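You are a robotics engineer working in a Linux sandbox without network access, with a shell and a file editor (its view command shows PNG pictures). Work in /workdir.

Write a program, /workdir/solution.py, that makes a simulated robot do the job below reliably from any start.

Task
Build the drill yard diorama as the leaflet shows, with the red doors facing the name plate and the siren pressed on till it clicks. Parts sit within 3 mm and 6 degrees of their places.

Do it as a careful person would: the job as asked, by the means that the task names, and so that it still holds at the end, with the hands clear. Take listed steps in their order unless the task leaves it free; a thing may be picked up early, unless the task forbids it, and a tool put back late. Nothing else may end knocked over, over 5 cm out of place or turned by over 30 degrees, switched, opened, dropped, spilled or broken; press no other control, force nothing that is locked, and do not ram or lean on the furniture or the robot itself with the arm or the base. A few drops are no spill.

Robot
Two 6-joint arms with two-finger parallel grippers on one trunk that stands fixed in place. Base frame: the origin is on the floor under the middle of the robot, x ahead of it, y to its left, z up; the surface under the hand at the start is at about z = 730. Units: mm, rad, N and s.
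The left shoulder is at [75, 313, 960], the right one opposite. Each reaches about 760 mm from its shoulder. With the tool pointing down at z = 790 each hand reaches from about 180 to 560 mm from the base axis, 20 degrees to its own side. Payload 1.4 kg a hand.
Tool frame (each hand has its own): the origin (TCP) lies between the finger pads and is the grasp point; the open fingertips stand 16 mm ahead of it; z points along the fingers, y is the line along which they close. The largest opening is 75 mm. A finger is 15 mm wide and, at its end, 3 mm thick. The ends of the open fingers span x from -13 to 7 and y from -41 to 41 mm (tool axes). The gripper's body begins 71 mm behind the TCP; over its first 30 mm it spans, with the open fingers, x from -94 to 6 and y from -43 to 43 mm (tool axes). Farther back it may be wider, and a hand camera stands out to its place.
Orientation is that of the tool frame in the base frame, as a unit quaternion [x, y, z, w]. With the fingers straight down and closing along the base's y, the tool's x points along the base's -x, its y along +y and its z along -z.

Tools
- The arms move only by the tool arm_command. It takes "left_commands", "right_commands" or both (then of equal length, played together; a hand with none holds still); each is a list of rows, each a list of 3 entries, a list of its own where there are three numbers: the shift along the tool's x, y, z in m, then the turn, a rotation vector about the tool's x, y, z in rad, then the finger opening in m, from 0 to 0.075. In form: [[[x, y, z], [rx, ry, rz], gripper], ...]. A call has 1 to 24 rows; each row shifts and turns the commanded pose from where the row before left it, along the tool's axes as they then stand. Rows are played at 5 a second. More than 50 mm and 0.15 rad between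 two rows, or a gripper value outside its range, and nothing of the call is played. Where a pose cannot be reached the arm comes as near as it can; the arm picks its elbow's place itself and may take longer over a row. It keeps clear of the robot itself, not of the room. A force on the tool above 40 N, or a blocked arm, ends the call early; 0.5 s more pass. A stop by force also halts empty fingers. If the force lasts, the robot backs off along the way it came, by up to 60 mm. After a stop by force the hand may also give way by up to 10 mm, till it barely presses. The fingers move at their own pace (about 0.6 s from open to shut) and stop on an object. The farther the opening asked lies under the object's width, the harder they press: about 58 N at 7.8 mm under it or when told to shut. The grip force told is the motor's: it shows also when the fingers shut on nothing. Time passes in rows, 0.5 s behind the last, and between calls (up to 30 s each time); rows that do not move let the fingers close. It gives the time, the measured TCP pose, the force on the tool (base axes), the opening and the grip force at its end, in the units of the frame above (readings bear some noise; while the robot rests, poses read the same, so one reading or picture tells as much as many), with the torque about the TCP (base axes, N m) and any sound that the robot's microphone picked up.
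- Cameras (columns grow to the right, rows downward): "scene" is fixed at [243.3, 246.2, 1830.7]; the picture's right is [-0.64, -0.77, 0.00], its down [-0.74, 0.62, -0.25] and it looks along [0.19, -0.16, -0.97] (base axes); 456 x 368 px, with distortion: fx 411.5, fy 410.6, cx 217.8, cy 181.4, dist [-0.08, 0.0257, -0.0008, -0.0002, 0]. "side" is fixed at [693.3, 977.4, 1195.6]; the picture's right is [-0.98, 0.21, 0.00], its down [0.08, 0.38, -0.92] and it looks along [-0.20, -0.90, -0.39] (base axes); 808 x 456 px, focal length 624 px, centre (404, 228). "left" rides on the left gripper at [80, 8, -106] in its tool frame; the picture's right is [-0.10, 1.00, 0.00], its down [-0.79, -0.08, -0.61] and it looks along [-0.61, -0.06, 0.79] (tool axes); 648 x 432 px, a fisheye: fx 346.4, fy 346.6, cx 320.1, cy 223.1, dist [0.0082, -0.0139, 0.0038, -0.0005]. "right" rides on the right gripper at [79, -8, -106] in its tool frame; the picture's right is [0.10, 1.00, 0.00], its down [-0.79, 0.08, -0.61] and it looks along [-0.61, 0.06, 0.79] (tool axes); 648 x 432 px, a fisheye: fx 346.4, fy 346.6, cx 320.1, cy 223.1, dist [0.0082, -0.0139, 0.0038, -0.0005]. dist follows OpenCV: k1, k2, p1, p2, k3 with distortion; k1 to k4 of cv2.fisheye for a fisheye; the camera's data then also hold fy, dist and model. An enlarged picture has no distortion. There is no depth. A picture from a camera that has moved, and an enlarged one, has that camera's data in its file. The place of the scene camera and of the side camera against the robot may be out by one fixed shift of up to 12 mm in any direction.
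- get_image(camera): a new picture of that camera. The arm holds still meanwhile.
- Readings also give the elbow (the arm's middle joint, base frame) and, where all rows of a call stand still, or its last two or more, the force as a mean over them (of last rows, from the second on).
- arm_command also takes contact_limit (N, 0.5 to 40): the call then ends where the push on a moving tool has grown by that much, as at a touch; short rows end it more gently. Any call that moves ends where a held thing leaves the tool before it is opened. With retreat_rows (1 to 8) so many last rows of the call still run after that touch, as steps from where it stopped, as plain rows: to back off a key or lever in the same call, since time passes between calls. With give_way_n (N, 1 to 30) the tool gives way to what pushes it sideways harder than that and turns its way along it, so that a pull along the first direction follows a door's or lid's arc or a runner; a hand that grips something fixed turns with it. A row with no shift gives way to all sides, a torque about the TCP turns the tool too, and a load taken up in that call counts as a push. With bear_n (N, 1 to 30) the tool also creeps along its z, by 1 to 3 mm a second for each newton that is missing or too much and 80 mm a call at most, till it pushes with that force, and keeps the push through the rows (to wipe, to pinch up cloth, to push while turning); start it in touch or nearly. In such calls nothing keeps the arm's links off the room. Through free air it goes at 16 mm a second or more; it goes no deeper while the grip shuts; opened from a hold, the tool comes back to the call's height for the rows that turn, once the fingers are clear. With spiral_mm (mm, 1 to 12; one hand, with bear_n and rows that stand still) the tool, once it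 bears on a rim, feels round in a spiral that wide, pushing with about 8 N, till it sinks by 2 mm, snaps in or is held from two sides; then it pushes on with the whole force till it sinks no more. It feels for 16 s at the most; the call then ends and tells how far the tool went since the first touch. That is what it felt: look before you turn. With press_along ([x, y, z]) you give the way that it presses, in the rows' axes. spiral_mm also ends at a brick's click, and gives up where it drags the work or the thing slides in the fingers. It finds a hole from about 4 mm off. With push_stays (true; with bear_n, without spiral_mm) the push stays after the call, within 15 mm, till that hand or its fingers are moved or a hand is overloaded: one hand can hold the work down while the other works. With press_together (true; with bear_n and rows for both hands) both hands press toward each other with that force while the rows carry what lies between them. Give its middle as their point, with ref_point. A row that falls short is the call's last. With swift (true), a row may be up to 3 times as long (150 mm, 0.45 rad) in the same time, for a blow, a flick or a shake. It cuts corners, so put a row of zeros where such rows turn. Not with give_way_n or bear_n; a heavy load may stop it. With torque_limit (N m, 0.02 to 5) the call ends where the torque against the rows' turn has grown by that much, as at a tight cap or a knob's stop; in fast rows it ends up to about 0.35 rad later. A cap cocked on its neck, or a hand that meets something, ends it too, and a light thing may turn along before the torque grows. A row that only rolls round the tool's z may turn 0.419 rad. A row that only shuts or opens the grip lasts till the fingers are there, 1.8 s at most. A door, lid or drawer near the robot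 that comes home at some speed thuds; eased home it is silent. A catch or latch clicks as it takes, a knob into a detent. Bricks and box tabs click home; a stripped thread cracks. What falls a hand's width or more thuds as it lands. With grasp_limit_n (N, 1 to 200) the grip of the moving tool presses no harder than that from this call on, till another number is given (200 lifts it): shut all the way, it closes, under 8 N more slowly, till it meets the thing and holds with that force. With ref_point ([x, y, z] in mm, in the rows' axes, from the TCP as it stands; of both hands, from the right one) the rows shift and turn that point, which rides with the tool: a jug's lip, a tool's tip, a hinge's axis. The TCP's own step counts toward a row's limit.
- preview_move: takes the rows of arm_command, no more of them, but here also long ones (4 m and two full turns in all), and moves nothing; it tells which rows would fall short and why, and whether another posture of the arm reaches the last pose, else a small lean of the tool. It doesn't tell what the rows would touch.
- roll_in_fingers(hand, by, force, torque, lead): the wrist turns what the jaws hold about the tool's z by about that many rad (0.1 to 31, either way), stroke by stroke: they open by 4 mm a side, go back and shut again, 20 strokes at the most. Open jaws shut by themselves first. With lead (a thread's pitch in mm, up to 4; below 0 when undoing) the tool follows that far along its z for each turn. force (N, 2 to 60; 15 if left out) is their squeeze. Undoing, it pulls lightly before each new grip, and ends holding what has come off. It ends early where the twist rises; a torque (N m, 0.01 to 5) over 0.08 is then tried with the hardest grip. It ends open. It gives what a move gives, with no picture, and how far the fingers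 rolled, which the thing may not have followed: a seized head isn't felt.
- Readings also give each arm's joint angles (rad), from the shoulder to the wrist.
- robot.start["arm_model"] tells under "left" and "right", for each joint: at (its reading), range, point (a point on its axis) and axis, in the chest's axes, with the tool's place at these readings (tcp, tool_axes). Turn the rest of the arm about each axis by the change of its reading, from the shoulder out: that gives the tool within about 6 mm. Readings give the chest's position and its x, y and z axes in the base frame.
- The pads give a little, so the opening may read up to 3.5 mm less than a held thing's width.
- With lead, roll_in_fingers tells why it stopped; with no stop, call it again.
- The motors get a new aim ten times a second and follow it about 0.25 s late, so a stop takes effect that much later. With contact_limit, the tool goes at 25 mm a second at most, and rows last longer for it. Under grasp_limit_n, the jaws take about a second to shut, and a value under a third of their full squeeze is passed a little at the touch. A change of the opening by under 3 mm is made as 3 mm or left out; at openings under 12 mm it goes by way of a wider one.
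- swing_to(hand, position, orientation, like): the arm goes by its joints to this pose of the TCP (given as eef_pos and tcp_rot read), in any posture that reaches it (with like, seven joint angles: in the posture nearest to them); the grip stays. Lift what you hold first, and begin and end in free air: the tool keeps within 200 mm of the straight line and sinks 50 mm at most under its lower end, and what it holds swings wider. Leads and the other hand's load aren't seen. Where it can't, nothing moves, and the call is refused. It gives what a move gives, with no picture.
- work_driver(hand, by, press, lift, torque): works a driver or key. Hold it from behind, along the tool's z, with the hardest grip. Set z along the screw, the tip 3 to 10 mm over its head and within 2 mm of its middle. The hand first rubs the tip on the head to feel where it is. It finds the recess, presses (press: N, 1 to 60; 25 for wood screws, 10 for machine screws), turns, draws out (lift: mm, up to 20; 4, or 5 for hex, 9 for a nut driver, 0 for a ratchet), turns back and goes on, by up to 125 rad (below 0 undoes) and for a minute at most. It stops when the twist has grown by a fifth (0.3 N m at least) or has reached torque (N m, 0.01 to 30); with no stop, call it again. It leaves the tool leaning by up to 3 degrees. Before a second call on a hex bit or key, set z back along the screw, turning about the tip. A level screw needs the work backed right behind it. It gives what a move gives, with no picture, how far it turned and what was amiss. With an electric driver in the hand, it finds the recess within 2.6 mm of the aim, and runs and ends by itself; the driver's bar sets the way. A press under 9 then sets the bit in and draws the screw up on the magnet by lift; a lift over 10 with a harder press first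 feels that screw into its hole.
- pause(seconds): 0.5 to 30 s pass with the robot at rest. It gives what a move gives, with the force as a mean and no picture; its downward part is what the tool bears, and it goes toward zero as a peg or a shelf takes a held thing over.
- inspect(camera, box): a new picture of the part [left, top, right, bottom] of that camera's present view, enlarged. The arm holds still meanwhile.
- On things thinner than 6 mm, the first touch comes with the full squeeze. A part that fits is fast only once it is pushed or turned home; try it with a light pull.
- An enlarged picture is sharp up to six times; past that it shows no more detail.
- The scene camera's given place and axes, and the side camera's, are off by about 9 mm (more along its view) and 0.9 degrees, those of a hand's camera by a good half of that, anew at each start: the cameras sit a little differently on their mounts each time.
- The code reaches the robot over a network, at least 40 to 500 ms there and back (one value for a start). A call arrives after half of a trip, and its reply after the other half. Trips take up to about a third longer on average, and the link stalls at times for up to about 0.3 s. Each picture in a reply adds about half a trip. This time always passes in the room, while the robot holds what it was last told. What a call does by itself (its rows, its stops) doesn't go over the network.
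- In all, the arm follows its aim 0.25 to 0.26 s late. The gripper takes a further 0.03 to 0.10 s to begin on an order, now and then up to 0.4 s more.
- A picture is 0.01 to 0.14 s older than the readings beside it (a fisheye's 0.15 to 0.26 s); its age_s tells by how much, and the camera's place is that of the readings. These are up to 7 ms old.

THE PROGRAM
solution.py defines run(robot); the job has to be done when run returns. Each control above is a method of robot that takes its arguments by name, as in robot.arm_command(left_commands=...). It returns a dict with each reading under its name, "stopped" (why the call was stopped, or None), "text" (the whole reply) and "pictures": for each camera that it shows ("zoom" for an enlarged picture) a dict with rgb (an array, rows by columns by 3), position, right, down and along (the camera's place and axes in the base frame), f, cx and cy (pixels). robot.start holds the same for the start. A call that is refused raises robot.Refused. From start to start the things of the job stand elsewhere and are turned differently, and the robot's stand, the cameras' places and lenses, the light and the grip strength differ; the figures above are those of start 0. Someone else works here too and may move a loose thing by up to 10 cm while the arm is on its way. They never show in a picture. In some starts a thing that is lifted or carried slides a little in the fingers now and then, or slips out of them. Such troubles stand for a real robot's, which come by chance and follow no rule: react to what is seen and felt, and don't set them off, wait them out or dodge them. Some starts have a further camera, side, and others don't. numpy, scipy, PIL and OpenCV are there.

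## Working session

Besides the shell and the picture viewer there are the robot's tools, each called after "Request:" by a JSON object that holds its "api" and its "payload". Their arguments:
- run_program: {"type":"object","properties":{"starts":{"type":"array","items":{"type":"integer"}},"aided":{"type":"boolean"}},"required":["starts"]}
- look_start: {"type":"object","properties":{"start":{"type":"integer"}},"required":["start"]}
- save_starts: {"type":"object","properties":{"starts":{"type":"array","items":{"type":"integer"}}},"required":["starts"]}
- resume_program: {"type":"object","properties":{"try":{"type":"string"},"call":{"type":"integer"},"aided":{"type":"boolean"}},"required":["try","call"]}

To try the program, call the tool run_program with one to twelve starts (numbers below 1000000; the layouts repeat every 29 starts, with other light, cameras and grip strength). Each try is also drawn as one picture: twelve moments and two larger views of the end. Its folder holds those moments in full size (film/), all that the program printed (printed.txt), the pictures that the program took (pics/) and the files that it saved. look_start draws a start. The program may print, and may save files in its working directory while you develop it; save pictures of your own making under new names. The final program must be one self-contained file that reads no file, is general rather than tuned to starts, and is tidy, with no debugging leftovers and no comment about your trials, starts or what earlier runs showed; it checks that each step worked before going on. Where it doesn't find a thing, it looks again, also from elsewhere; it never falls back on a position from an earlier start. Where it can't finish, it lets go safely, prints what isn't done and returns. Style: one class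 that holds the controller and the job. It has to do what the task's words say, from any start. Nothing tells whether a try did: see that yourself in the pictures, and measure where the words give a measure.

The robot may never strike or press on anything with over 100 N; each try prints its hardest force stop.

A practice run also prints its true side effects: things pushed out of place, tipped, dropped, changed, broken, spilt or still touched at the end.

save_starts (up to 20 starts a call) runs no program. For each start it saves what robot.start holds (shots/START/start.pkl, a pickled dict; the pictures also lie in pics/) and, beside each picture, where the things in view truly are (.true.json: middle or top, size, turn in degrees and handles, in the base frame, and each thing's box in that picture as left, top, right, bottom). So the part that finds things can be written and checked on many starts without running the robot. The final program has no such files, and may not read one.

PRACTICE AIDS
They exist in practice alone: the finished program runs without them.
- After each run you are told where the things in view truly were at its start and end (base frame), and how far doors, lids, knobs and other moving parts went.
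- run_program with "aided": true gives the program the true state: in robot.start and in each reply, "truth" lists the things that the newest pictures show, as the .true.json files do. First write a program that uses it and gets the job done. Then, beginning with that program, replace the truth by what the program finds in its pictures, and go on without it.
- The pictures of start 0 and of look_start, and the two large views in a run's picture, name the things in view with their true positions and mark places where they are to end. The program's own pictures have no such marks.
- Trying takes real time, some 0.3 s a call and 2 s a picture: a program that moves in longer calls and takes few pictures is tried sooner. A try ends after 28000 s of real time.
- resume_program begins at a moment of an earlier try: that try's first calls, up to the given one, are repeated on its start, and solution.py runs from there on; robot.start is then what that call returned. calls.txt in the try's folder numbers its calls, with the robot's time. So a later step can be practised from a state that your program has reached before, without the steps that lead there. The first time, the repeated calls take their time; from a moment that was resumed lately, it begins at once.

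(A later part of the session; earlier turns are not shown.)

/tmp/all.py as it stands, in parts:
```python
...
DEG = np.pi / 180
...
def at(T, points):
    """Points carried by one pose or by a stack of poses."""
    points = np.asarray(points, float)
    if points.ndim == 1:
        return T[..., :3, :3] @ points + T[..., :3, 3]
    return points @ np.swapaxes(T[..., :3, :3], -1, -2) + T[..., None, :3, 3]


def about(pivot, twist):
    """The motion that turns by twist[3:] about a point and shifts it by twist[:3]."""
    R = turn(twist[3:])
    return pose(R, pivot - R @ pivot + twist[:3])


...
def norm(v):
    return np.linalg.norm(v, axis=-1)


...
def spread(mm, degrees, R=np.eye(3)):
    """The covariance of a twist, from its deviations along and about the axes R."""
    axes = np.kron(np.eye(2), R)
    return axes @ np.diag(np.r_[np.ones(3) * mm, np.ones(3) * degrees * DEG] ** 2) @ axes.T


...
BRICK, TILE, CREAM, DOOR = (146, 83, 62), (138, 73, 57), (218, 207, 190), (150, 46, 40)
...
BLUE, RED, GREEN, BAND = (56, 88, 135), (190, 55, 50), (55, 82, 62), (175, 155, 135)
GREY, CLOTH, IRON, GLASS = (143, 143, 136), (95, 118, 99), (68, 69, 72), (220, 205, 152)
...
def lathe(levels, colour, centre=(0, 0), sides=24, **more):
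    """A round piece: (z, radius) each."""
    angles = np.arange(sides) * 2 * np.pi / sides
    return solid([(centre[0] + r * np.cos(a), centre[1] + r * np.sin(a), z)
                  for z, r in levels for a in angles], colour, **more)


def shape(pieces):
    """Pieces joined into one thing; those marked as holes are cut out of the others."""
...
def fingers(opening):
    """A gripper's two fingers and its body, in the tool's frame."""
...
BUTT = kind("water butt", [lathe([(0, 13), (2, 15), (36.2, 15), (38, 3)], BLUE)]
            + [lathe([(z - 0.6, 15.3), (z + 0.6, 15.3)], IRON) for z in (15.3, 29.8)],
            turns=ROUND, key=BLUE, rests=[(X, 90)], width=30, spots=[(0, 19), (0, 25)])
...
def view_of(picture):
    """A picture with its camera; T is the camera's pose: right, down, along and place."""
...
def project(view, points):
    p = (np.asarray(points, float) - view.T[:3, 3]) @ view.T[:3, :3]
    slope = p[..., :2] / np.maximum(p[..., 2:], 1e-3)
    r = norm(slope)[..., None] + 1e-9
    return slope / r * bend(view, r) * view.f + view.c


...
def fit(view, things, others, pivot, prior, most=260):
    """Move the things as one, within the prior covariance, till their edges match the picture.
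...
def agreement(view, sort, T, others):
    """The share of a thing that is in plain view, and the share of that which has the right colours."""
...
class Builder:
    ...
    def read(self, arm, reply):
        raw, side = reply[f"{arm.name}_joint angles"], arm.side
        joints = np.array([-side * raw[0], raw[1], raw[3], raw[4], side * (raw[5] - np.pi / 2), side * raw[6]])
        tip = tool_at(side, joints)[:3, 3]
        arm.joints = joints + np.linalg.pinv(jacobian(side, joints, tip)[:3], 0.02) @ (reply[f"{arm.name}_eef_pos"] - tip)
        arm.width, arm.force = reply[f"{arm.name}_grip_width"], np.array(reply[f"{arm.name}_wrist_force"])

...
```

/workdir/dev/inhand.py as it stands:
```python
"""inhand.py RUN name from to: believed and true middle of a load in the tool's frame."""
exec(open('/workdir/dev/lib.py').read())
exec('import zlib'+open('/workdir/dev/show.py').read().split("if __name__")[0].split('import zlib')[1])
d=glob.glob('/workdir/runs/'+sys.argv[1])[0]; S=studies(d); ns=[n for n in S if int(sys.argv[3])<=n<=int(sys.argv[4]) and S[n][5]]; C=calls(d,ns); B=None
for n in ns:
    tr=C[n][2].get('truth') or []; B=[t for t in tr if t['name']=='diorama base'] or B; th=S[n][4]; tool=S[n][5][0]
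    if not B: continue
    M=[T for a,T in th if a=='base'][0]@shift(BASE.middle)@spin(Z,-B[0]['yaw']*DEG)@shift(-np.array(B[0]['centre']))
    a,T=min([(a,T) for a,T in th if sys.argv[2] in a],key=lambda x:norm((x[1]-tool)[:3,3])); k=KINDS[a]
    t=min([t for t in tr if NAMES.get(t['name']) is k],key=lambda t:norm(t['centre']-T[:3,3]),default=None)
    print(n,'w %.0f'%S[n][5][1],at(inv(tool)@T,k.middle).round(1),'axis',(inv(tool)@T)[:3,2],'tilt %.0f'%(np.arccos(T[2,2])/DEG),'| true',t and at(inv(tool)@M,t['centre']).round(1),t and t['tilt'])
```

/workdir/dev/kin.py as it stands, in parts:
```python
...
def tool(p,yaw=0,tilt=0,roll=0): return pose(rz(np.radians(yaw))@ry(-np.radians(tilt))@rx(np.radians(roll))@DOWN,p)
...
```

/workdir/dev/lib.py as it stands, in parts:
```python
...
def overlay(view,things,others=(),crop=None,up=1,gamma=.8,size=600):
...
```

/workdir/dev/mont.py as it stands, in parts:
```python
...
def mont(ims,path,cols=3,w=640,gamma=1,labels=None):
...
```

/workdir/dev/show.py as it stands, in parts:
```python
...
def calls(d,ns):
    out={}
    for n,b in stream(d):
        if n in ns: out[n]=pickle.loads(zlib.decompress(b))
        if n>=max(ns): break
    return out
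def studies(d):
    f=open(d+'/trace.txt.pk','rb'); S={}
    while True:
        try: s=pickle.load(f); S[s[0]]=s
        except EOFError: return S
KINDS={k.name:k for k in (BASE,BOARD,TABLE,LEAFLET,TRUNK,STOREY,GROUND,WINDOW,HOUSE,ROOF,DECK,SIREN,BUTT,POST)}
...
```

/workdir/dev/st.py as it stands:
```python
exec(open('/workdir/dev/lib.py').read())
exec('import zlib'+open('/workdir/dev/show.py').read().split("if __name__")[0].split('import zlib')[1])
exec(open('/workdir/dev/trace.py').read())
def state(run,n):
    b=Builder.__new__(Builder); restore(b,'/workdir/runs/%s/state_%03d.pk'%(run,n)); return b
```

```bash
cd /workdir/runs; awk '$1>=49 && $1<=125' 018_start8/trace.txt | cut -c1-150 | grep -v " see " | head -90; cd ../dev; python3 inhand.py 018_start8 butt 58 125
```

```text
 49   105  pick water butt water butt
 49   105   plan_pick water butt water butt 
 49   105     -> right at [ 328.2 -303.9  749.9] pinch [ 0.  0. 25.] tilt 37 
 51   110   reconsider right water butt
 54   114     miss [ 3.4  0.2 -3.2] [-0.9 -1.2  0.5] 3.3 step [  6   0   0 -20   0   4]
 55   117     miss [ 1.9 -0.7 -2.4] [-0.8 -0.4 -0.3] 2.1 step [  0   0   0 -11   0  -2]
 56   118     miss [ 0.4 -0.3 -1.5] [-0.6 -0.3  0.1] 0.9 step [ 0  0  0 -4  0  4]
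 57   121   grip 0 -> 28.6
 60   123     load 0.27 [ 4.8  0.1 17.5] axis [-76  -1 -65] anchor [ 5.3  0.  17.5]
 60   123  put right water butt
 60   123   plan_put right water butt
 60   123     -> base [ 491.  -107.   749.5] tilt 49
 63   130     load 0.19 [ 4.4  0.3 17.3] axis [-74  -1 -67] anchor [ 4.8  0.1 17.5]
 63   130   aim right 
 66   134      load 0.20 [ 4.2  0.2 17.2] axis [-73   0 -68] anchor [ 4.8  0.1 17.5]
 66   134      miss [ 4.  -1.4  2.5] [ 0.7  0.1 -0. ] 4.7 step [  0   0   0 -13 -14   4]
 69   137      load 0.19 [ 4.3  0.2 17.2] axis [-74   0 -68] anchor [ 4.8  0.1 17.5]
 69   137      miss [0.4 0.  0.1] [ 1.3  0.9 -0. ] 1.2 step [ 0  0  0  0  0 -3]
 69   137   lower right 
 72   141      load 0.20 [ 4.3  0.2 17.2] axis [-74   0 -68] anchor [ 4.8  0.1 17.5]
 72   141      misfit [0.  0.2 7.8] 1.3d
 72   141      miss [ -0.   -0.2 -10.3] [ 1.2  0.3 -0. ] 12.9 step [  0  32   0 -28  -5 -15]
 75   144      load 0.17 [ 4.3  0.3 17.2] axis [-74   0 -67] anchor [ 4.8  0.1 17.5]
 75   144      misfit [3.9 1.  2. ] 1.2d
 75   144   aim right 
 78   148      load 0.19 [ 4.3  0.3 17.2] axis [-74   0 -68] anchor [ 4.8  0.1 17.5]
 78   148      miss [ 0.3 -2.3  0.6] [-0.5  0.4  0. ] 3.1 step [ 0  0  0  4 -9  7]
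 81   151      load 0.19 [ 4.3  0.2 17.2] axis [-74   0 -67] anchor [ 4.8  0.1 17.5]
 81   151      miss [-0.  -1.5  0.5] [-0.   0.3  0. ] 2.0 step [ 0  0  0  4 -7  0]
 84   154      load 0.20 [ 4.2  0.3 17.2] axis [-74  -2 -68] anchor [ 4.8  0.1 17.5]
 84   154      miss [-0.5  0.2  0.3] [-0.7  0.4  0. ] 1.0 step [ 0  0  0  3  0 -3]
 84   154   lower right 
 87   158      load 0.18 [ 4.3  0.2 17.2] axis [-74  -1 -67] anchor [ 4.8  0.1 17.5]
 87   158      misfit [ 0.6 -0.4  7.1] 0.5d
 87   158      miss [-0.6  0.4 -9.6] [ 0.4 -0.3 -0. ] 12.0 step [  0  29   0 -24   0  -9]
 90   161      load 0.18 [ 4.3  0.4 17.2] axis [-74   0 -67] anchor [ 4.8  0.1 17.5]
 90   161      misfit [3.8 0.9 2. ] 0.6d
 90   161   aim right 
 93   164      load 0.20 [ 3.   0.1 18.8] axis [-74  -1 -68] anchor [ 3.6  0.2 19.1]
 93   164      miss [-2.   0.2  0.7] [-0.6  0.4  0. ] 2.9 step [ 0 -6  0 13  5  0]
 96   168      load 0.20 [ 3.1  0.3 18.8] axis [-74   0 -68] anchor [ 3.6  0.2 19.1]
 96   168      miss [2.3 0.7 3.3] [ 0.4 -0.7 -0. ] 2.2 step [ 0 -5  0 -6  0  5]
 99   171      load 0.19 [ 3.   0.1 18.8] axis [-73   0 -68] anchor [ 3.6  0.2 19.1]
 99   171      miss [0.9 0.6 1.3] [ 0.1 -0.1 -0. ] 0.9 step [ 0  0  0 -4  0  0]
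 99   171   lower right 
102   174      load 0.18 [ 3.1  0.2 18.8] axis [-74   0 -67] anchor [ 3.6  0.2 19.1]
102   174      misfit [-0.  -0.1  7.4] 0.9d
102   174      miss [ 0.   0.1 -9.9] [ 0.3 -0.8 -0. ] 12.4 step [  0  32   0 -29   0   0]
105   178      load 0.18 [ 3.1  0.4 18.8] axis [-74   0 -67] anchor [ 3.6  0.2 19.1]
105   178      misfit [5.7 1.4 2.3] 0.3d
105   178   aim right 
108   181      load 0.18 [ 5.5  0.2 15.5] axis [-75  -1 -67] anchor [ 6.   0.1 15.8]
108   181      miss [ 2.2  1.2 -0.6] [-0.7 -0.1  0. ] 3.5 step [  0   7   0 -17   0   0]
111   184      load 0.18 [ 5.5  0.2 15.5] axis [-75  -1 -67] anchor [ 6.   0.1 15.8]
111   184      miss [-1.5 -0.5 -0.7] [-1.   0.8  0. ] 1.9 step [0 0 0 8 0 0]
114   188      load 0.18 [ 5.4  0.2 15.5] axis [-74  -2 -67] anchor [ 6.   0.1 15.8]
114   188      miss [1.6 0.9 1.6] [-1.   0.1  0. ] 1.8 step [ 0  0  0 -7  0  0]
114   188   lower right 
117   191      load 0.18 [ 5.6  0.2 15.6] axis [-75  -1 -66] anchor [ 6.   0.1 15.8]
117   191      misfit [-1.1 -0.6  6.9] 0.7d
117   191      miss [ 1.1  0.6 -9.4] [-0.3 -0.6 -0. ] 11.9 step [  0  33   0 -35   0   0]
120   195      load 0.17 [ 5.5  0.3 15.5] axis [-75  -1 -67] anchor [ 6.   0.1 15.8]
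120   195      misfit [1.8 0.4 2.1] 0.8d
120   195   release right base
122   200    grip 50 -> 50.5
124   202    reconsider right water butt
125   202    misfit [ 1.8  0.4 -1.1] 3.7d
125   202  SEATED water butt
125   202  pick pump house pump house
125   202   plan_pick pump house pump house 
125   202     -> right at [613.  -35.9 735.8] pinch [18. -0. 36.] tilt 38 askew
59 w 29 [ 5.3  0.  17.5] axis [-0.79  0.   -0.61] tilt 85 | true [ 5.7  0.3 17.9] 89
60 w 29 [ 4.8  0.1 17.5] axis [-0.76 -0.01 -0.65] tilt 82 | true [ 5.3  1.  17.5] 89
62 w 29 [ 4.8  0.1 17.5] axis [-0.76 -0.01 -0.65] tilt 2 | true [ 5.3  0.1 15.8] 9
63 w 29 [ 4.4  0.3 17.3] axis [-0.74 -0.01 -0.67] tilt 1 | true [ 5.3  0.3 15.8] 9
65 w 29 [ 4.4  0.3 17.3] axis [-0.74 -0.01 -0.67] tilt 1 | true [ 5.5 -0.  15.8] 10
66 w 29 [ 4.2  0.2 17.2] axis [-0.73 -0.   -0.68] tilt 1 | true [ 5.6  0.1 15.8] 10
68 w 29 [ 4.2  0.2 17.2] axis [-0.73 -0.   -0.68] tilt 1 | true [ 5.2  0.1 16.5] 9
69 w 29 [ 4.3  0.2 17.2] axis [-0.74  0.   -0.68] tilt 2 | true [ 5.4  0.2 16.6] 9
71 w 29 [ 4.3  0.2 17.2] axis [-0.74  0.   -0.68] tilt 2 | true [ 5.5  0.1 15.5] 10
72 w 29 [ 4.3  0.2 17.2] axis [-0.74 -0.   -0.68] tilt 1 | true [ 5.5  0.2 15.5] 10
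74 w 29 [ 4.3  0.2 17.2] axis [-0.74 -0.   -0.68] tilt 1 | true [ 5.5  0.3 15.9] 9
75 w 29 [ 4.3  0.3 17.2] axis [-0.74 -0.   -0.67] tilt 1 | true [ 5.5  0.4 15.9] 9
77 w 29 [ 4.3  0.3 17.2] axis [-0.74 -0.   -0.67] tilt 0 | true [ 5.1  0.5 16.1] 9
78 w 29 [ 4.3  0.3 17.2] axis [-0.74 -0.   -0.68] tilt 1 | true [ 5.2  0.6 16.1] 9
80 w 29 [ 4.3  0.3 17.2] axis [-0.74 -0.   -0.68] tilt 0 | true [ 5.5  0.2 15.9] 9
81 w 29 [ 4.3  0.2 17.2] axis [-0.74 -0.   -0.67] tilt 0 | true [ 5.5  0.3 15.9] 9
83 w 29 [ 4.3  0.2 17.2] axis [-0.74 -0.   -0.67] tilt 1 | true [ 5.9  0.2 15.6] 9
84 w 29 [ 4.2  0.3 17.2] axis [-0.74 -0.02 -0.68] tilt 1 | true [ 5.9  0.3 15.6] 9
86 w 29 [ 4.2  0.3 17.2] axis [-0.74 -0.02 -0.68] tilt 0 | true [ 5.7 -0.1 15.8] 10
87 w 29 [ 4.3  0.2 17.2] axis [-0.74 -0.01 -0.67] tilt 0 | true [ 5.7 -0.  15.9] 10
89 w 29 [ 4.3  0.2 17.2] axis [-0.74 -0.01 -0.67] tilt 0 | true [ 5.5  0.6 15.9] 9
90 w 29 [ 4.3  0.4 17.2] axis [-0.74  0.   -0.67] tilt 1 | true [ 5.5  0.7 15.9] 9
92 w 29 [ 4.3  0.4 17.2] axis [-0.74  0.   -0.67] tilt 0 | true [ 5.4  0.4 15.9] 9
93 w 29 [ 3.   0.1 18.8] axis [-0.74 -0.01 -0.68] tilt 1 | true [ 5.4  0.4 15.9] 9
95 w 29 [ 3.   0.1 18.8] axis [-0.74 -0.01 -0.68] tilt 1 | true [ 5.8  0.8 16.2] 10
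96 w 29 [ 3.1  0.3 18.8] axis [-0.74  0.   -0.68] tilt 1 | true [ 5.9  0.9 16.2] 10
98 w 29 [ 3.1  0.3 18.8] axis [-0.74  0.   -0.68] tilt 1 | true [ 5.9  0.6 16. ] 10
99 w 29 [ 3.   0.1 18.8] axis [-0.73 -0.   -0.68] tilt 0 | true [ 5.9  0.7 16.1] 10
101 w 29 [ 3.   0.1 18.8] axis [-0.73 -0.   -0.68] tilt 1 | true [ 5.7  0.3 15.2] 11
102 w 29 [ 3.1  0.2 18.8] axis [-0.74 -0.   -0.67] tilt 1 | true [ 5.7  0.3 15.2] 10
104 w 29 [ 3.1  0.2 18.8] axis [-0.74 -0.   -0.67] tilt 0 | true [ 5.8  0.8 16.3] 9
105 w 29 [ 3.1  0.4 18.8] axis [-0.74 -0.   -0.67] tilt 0 | true [ 5.8  0.9 16.3] 9
107 w 29 [ 3.1  0.4 18.8] axis [-0.74 -0.   -0.67] tilt 1 | true [ 5.4  0.5 15.9] 9
108 w 29 [ 5.5  0.2 15.5] axis [-0.75 -0.01 -0.67] tilt 1 | true [ 5.3  0.7 15.8] 9
110 w 29 [ 5.5  0.2 15.5] axis [-0.75 -0.01 -0.67] tilt 1 | true [ 5.7  0.1 15.5] 8
111 w 29 [ 5.5  0.2 15.5] axis [-0.75 -0.01 -0.67] tilt 1 | true [ 5.5  1.1 15.7] 8
113 w 29 [ 5.5  0.2 15.5] axis [-0.75 -0.01 -0.67] tilt 1 | true [ 6.2  0.6 16. ] 9
114 w 29 [ 5.4  0.2 15.5] axis [-0.74 -0.02 -0.67] tilt 1 | true [ 6.2  0.6 16. ] 9
116 w 29 [ 5.4  0.2 15.5] axis [-0.74 -0.02 -0.67] tilt 1 | true [ 5.6  0.9 15.5] 9
117 w 29 [ 5.6  0.2 15.6] axis [-0.75 -0.01 -0.66] tilt 1 | true [ 5.6  0.9 15.4] 9
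119 w 29 [ 5.6  0.2 15.6] axis [-0.75 -0.01 -0.66] tilt 0 | true [ 5.4  0.9 15.9] 9
120 w 29 [ 5.5  0.3 15.5] axis [-0.75 -0.01 -0.67] tilt 1 | true [ 5.4  1.  15.8] 9
124 w 50 [10.9  3.3 56.9] axis [-0.71  0.01 -0.71] tilt 4 | true [10.6  3.5 55.3] 0
```

```bash
cd /workdir/dev; python3 show.py 018_start8 60 69 75 305 308 345 cols=3 w=600
```

```text
(no output)
```

View /tmp/s.png

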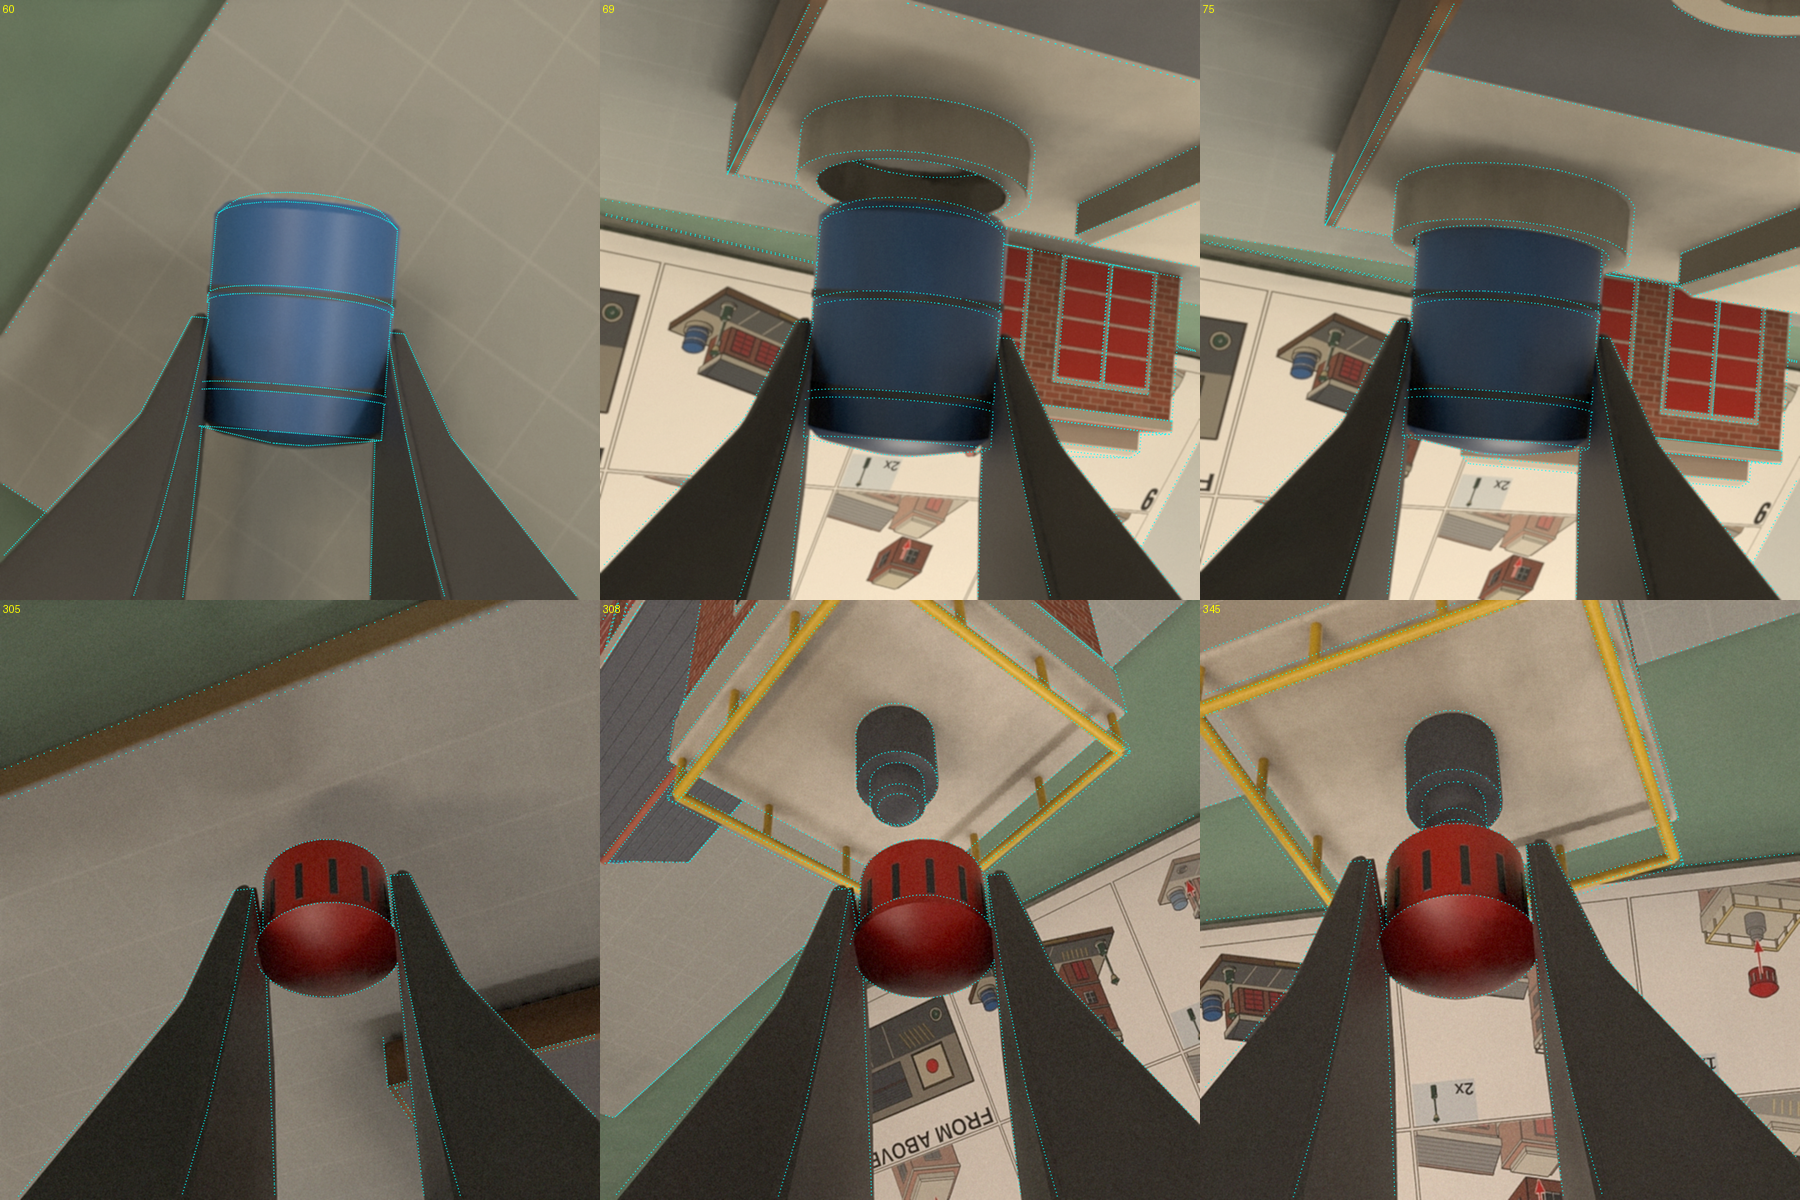

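```bash
cd /workdir/dev; cat > t23.py <<'E'
exec(open('/workdir/dev/st.py').read())
d='/workdir/runs/018_start8'; ns=[60,69]; C=calls(d,ns); S=studies(d); ims=[]
for n in ns:
    v=view_of(list(C[n][2]['pictures'].values())[-1]); _,T,f,c,th,tool=S[n][:6]; v.T=T
    B=[b for a,b in th if a=='water butt'][0]; others=[(KINDS[a].form,b) for a,b in th if a!='water butt']+[(fingers(round(tool[1])),tool[0])]
    print(v.rgb.shape,v.f)
    for sw in range(-15,16,5):
        U=about(at(B,BUTT.middle),np.r_[0,0,0,tool[0][:3,1]*sw*DEG])@B
        r=fit(v,[(BUTT.form,U)],others,at(U,BUTT.middle),spread(2,.1),200)
        r2=fit(v,[(BUTT.form,U)],others,at(U,BUTT.middle),spread(2,6),200)
        W=r.motion@U
        print(n,sw,'tilt %.1f'%(np.arccos(U[2,2])/DEG),'match %.3f'%r.match,r.twist[:3].round(1),'free: %.3f tilt %.1f'%(r2.match,np.arccos((r2.motion@U)[2,2])/DEG),np.round(agreement(v,BUTT,W,others),2))
        if sw in(-10,0,10):
            im=overlay(v,[(BUTT.form,W)],up=3); p=project(v,at(W,BUTT.middle))*3; x,y=p.astype(int); h=int(26*3*v.f[0]/norm(at(W,BUTT.middle)-T[:3,3])); ims.append(im[max(y-h,0):y+h,max(x-h,0):x+h])
mont(ims,'/tmp/s.png',cols=3,w=620)
E
python3 t23.py
```

```text
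(648, 648, 3) [953.6 953.6]
60 -15 tilt 66.7 match 0.211 [ 1.8 -3.2  4.6] free: 0.419 tilt 80.3 [1.   0.64]
60 -10 tilt 71.7 match 0.272 [ 1.2 -2.1  2.8] free: 0.436 tilt 80.6 [1.   0.68]
60 -5 tilt 76.7 match 0.327 [ 0.6 -1.1  0.2] free: 0.408 tilt 80.5 [1.   0.71]
60 0 tilt 81.7 match 0.425 [-0.   0.1  0.9] free: 0.477 tilt 86.1 [1.   0.73]
60 5 tilt 86.7 match 0.486 [-0.5  1.1 -1.3] free: 0.485 tilt 86.4 [1.   0.76]
60 10 tilt 91.7 match 0.484 [-1.   1.9 -0.8] free: 0.507 tilt 88.4 [1.   0.74]
60 15 tilt 96.7 match 0.430 [-1.6  2.9 -0.2] free: 0.492 tilt 87.2 [1.   0.73]
(648, 648, 3) [972.7 972.7]
69 -15 tilt 15.6 match 0.219 [-4.3 -0.9  4.3] free: 0.386 tilt 1.1 [1.   0.53]
69 -10 tilt 10.6 match 0.251 [-2.7 -0.5  2.9] free: 0.385 tilt 1.2 [1.   0.56]
69 -5 tilt 5.7 match 0.285 [-0.6  0.   1.3] free: 0.381 tilt 0.8 [1.   0.58]
69 0 tilt 1.6 match 0.390 [ 1.5  0.2 -0.1] free: 0.386 tilt 0.8 [1.   0.59]
69 5 tilt 4.7 match 0.356 [ 0.5  0.2 -1.5] free: 0.418 tilt 0.8 [1.   0.61]
69 10 tilt 9.6 match 0.429 [ 0.4  0.1 -2.5] free: 0.416 tilt 1.1 [1.   0.61]
69 15 tilt 14.6 match 0.389 [-0.4 -0.1 -3.4] free: 0.393 tilt 7.2 [1.   0.59]
```

View /tmp/s.png

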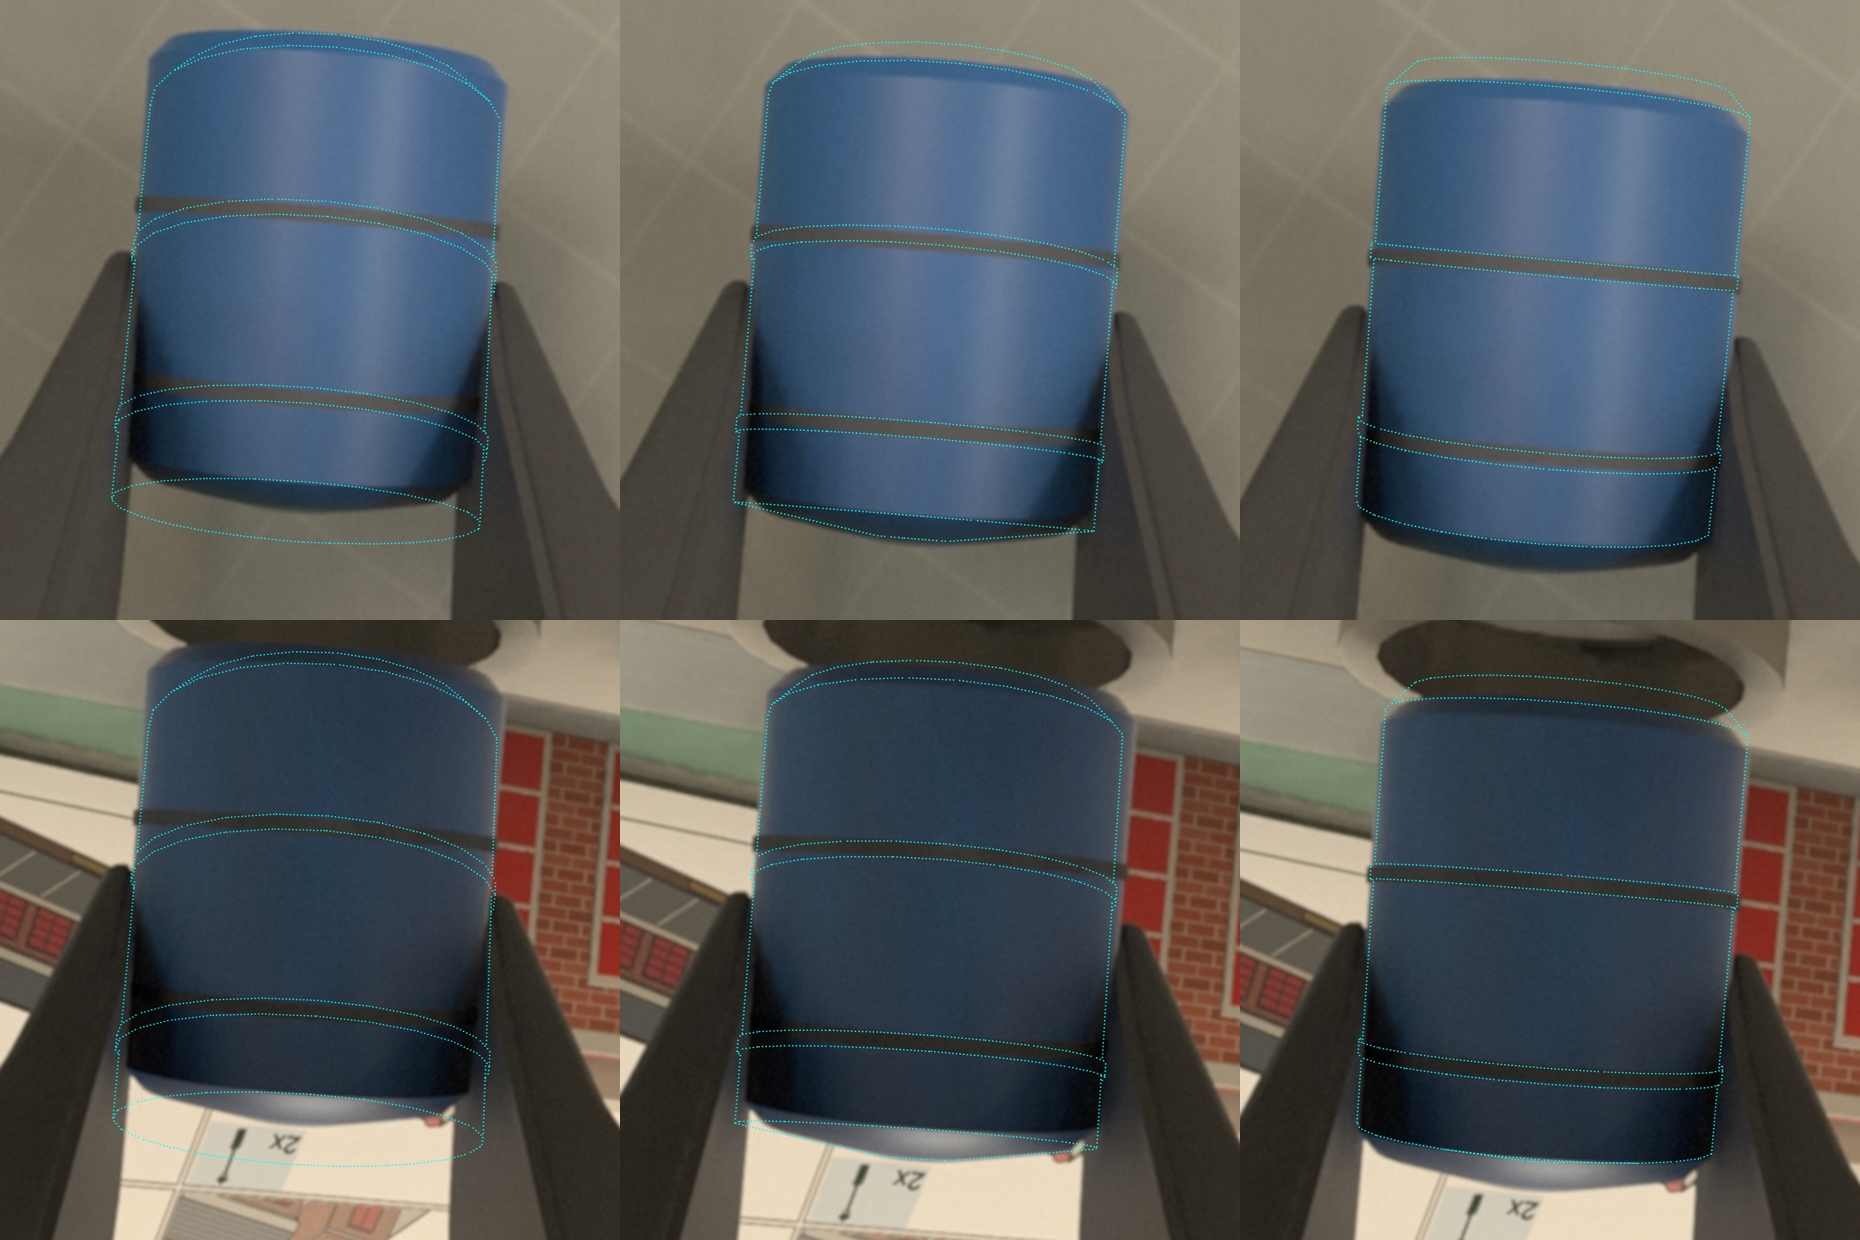

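```bash
cd /workdir/dev; cat > t24.py <<'E'
exec(open('/workdir/dev/st.py').read())
name=sys.argv[1]
def grab(run,ns):
    d='/workdir/runs/'+run; C=calls(d,ns); S=studies(d); out=[]
    for n in ns:
        v=view_of(list(C[n][2]['pictures'].values())[-1]); _,T,f,c,th,tool=S[n][:6]; v.T=T
        i=min([i for i,(a,b) in enumerate(th) if a==name],key=lambda i:norm((th[i][1]-tool[0])[:3,3]))
        out.append([v,th[i][1],[(KINDS[a].form,b) for j,(a,b) in enumerate(th) if j!=i]+[(fingers(round(tool[1])),tool[0])],tool[0]])
    return out
def loads(run,key):
    L=open('/workdir/runs/%s/trace.txt'%run).read().split('\n'); out=[]; cur=None
    for i,l in enumerate(L):
        w=l.split()
        if len(w)>3 and w[2]=='pick': cur=w[3]; k=0
        if len(w)>3 and w[2]=='load' and cur==key:
            k+=1
            if k<3: out.append(int(w[0]))
    return out
key=name.split()[0]; D=[]
for run in ('018_start8','018_start12','018_start4','017_start9'):
    ns=loads(run,key); print(run,ns)
    if ns: D+=grab(run,ns)
if name=='water butt':
    P=dict(ch=2,h1=13.4,h2=28,rim=34.3,rd=14.8,r=15,hw=.6)
    make=lambda ch,h1,h2,rim,rd,r,hw: shape([lathe([(0,r-ch),(ch,r),(rim,r)],BLUE),lathe([(rim,rd),(rim+(38-rim)*.55,rd*.67),(38,1)],BLUE)]+[lathe([(z-hw,r+.3),(z+hw,r+.3)],IRON) for z in(h1,h2)])
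elif name=='siren':
    P=dict(r=9.5,h=13.4,R=10.6,m=16.4,top=18)
    make=lambda r,h,R,m,top: shape([lathe([(0,r),(h,r)],DOOR),lathe([(h,R),(m,5.8),(top,1)],RED),lathe([(0,4.8),(7.5,4.8)],DOOR,hole=True)])
else:
    P=dict(r=7,h=30,c=35.2,s=2.2,g0=79.1,r0=3.7,g1=90,r1=6.7,R=7.5,t=96.3)
    make=lambda r,h,c,s,g0,r0,g1,r1,R,t: shape([lathe([(0,r),(h,r),(c,s)],GREEN,sides=16),lathe([(h,s),(g0,s)],GREEN,sides=16),lathe([(g0,r0),(g1,r1)],GLASS,sides=16),lathe([(g1,R),(t,1.5),(t+.7,1)],GREEN,sides=16)])
K=KINDS[name]
def ev(P,upd=False):
    F=make(**P); s=[]
    for d in D:
        v,T,o,tool=d
        if upd:
            rs=[(fit(v,[(F,U)],o,at(U,K.middle),spread(1.5,4),260),U) for U in [about(at(T,K.middle),np.r_[0,0,0,tool[:3,1]*sw*DEG])@T for sw in(-8,0,8)]]
            r,U=max(rs,key=lambda x:x[0].match); d[1]=r.motion@U
        else: r=fit(v,[(F,T)],o,at(T,K.middle),spread(.6,1.5),260)
        s.append(r.match)
    if upd: print(np.round(s,2),[round(np.arccos(d[1][2,2])/DEG) for d in D])
    return np.mean(s)
ev(P,True); best=ev(P); print(best)
for st in(.6,.3):
    for k in P:
        for sg in(1,-1):
            while True:
                Q={**P,k:round(P[k]+sg*st*(.5 if P[k]<11 else 1),2)}; e=ev(Q)
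                if e>best+.002: P,best=Q,e
                else: break
    ev(P,True); best=ev(P); print(P,best)
F=make(**P); ims=[]
for v,T,o,tool in D[:8]:
    im=overlay(v,[(F,T)],up=2); x,y=(project(v,at(T,K.middle))*2).astype(int); h=int(K.radius*2*v.f[0]/norm(at(T,K.middle)-v.T[:3,3])); im=cv2.copyMakeBorder(im,h,h,h,h,0); ims.append(im[y:y+2*h,x:x+2*h])
mont(ims,'/tmp/s_%s.png'%key,cols=4,w=480)
E
(python3 t24.py "water butt" > /tmp/o1 2>&1; python3 t24.py siren >> /tmp/o1 2>&1) & python3 t24.py "lantern post" > /tmp/o2 2>&1; wait; cat /tmp/o1 /tmp/o2
```

```text
018_start8 [35, 38, 60, 63]
018_start12 [38, 41]
018_start4 [34, 37]
017_start9 [35, 38]
[0.46 0.51 0.54 0.43 0.5  0.48 0.48 0.47 0.42 0.48] [92, 92, 92, 6, 0, 2, 0, 1, 0, 1]
0.473122621662709
[0.5  0.56 0.62 0.51 0.52 0.48 0.51 0.5  0.46 0.49] [89, 89, 87, 5, 0, 3, 1, 1, 0, 2]
{'ch': 1.4, 'h1': 14.0, 'h2': 28, 'rim': 34.3, 'rd': 14.2, 'r': 15.6, 'hw': 0.6} 0.5089862715748262
[0.51 0.55 0.64 0.52 0.55 0.52 0.54 0.53 0.48 0.51] [89, 90, 89, 6, 0, 2, 1, 1, 0, 2]
{'ch': 1.55, 'h1': 13.7, 'h2': 28, 'rim': 34.6, 'rd': 13.9, 'r': 15.6, 'hw': 0.6} 0.5319075336431123
018_start8 [305, 308, 336, 339]
018_start12 [196, 199]
018_start4 [250, 258]
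017_start9 [241, 245]
[0.39 0.33 0.37 0.36 0.32 0.38 0.49 0.25 0.66 0.62] [1, 5, 1, 1, 6, 11, 85, 8, 1, 1]
0.4125748976960651
[0.39 0.34 0.37 0.36 0.31 0.38 0.53 0.25 0.67 0.62] [1, 5, 1, 1, 6, 11, 85, 7, 1, 1]
{'r': 9.5, 'h': 13.4, 'R': 10.6, 'm': 15.8, 'top': 18} 0.41862577224264824
[0.39 0.34 0.38 0.37 0.32 0.36 0.52 0.25 0.67 0.62] [1, 5, 1, 1, 7, 11, 85, 8, 1, 0]
{'r': 9.5, 'h': 13.4, 'R': 10.6, 'm': 15.8, 'top': 18} 0.41665907680417436
018_start8 [370, 375, 409, 412]
018_start12 [243, 248, 289, 292]
018_start4 []
017_start9 [284]
[0.46 0.49 0.44 0.42 0.5  0.48 0.49 0.47 0.49] [1, 2, 1, 0, 1, 2, 1, 3, 0]
0.47071656874880663
[0.48 0.52 0.46 0.44 0.49 0.49 0.49 0.48 0.5 ] [1, 2, 1, 0, 1, 2, 1, 3, 0]
{'r': 7.3, 'h': 28.8, 'c': 35.2, 's': 2.2, 'g0': 79.1, 'r0': 3.7, 'g1': 90, 'r1': 6.7, 'R': 7.5, 't': 96.3} 0.4848904410168873
[0.5  0.52 0.47 0.44 0.49 0.49 0.5  0.48 0.5 ] [1, 2, 1, 0, 1, 2, 1, 3, 0]
{'r': 7.3, 'h': 28.8, 'c': 35.2, 's': 2.05, 'g0': 79.1, 'r0': 3.7, 'g1': 90, 'r1': 6.55, 'R': 7.5, 't': 96.3} 0.48770442079685533
```

```bash
cd /tmp; python3 -c "
import cv2,numpy as np
a=[cv2.imread('/tmp/s_%s.png'%k) for k in ('water','siren','lantern')]
w=min(x.shape[1] for x in a); cv2.imwrite('/tmp/s.png',np.vstack([a[0][:480,:w],a[1][:,:w],a[2][:480,:w]]))"
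```

```text
(no output)
```

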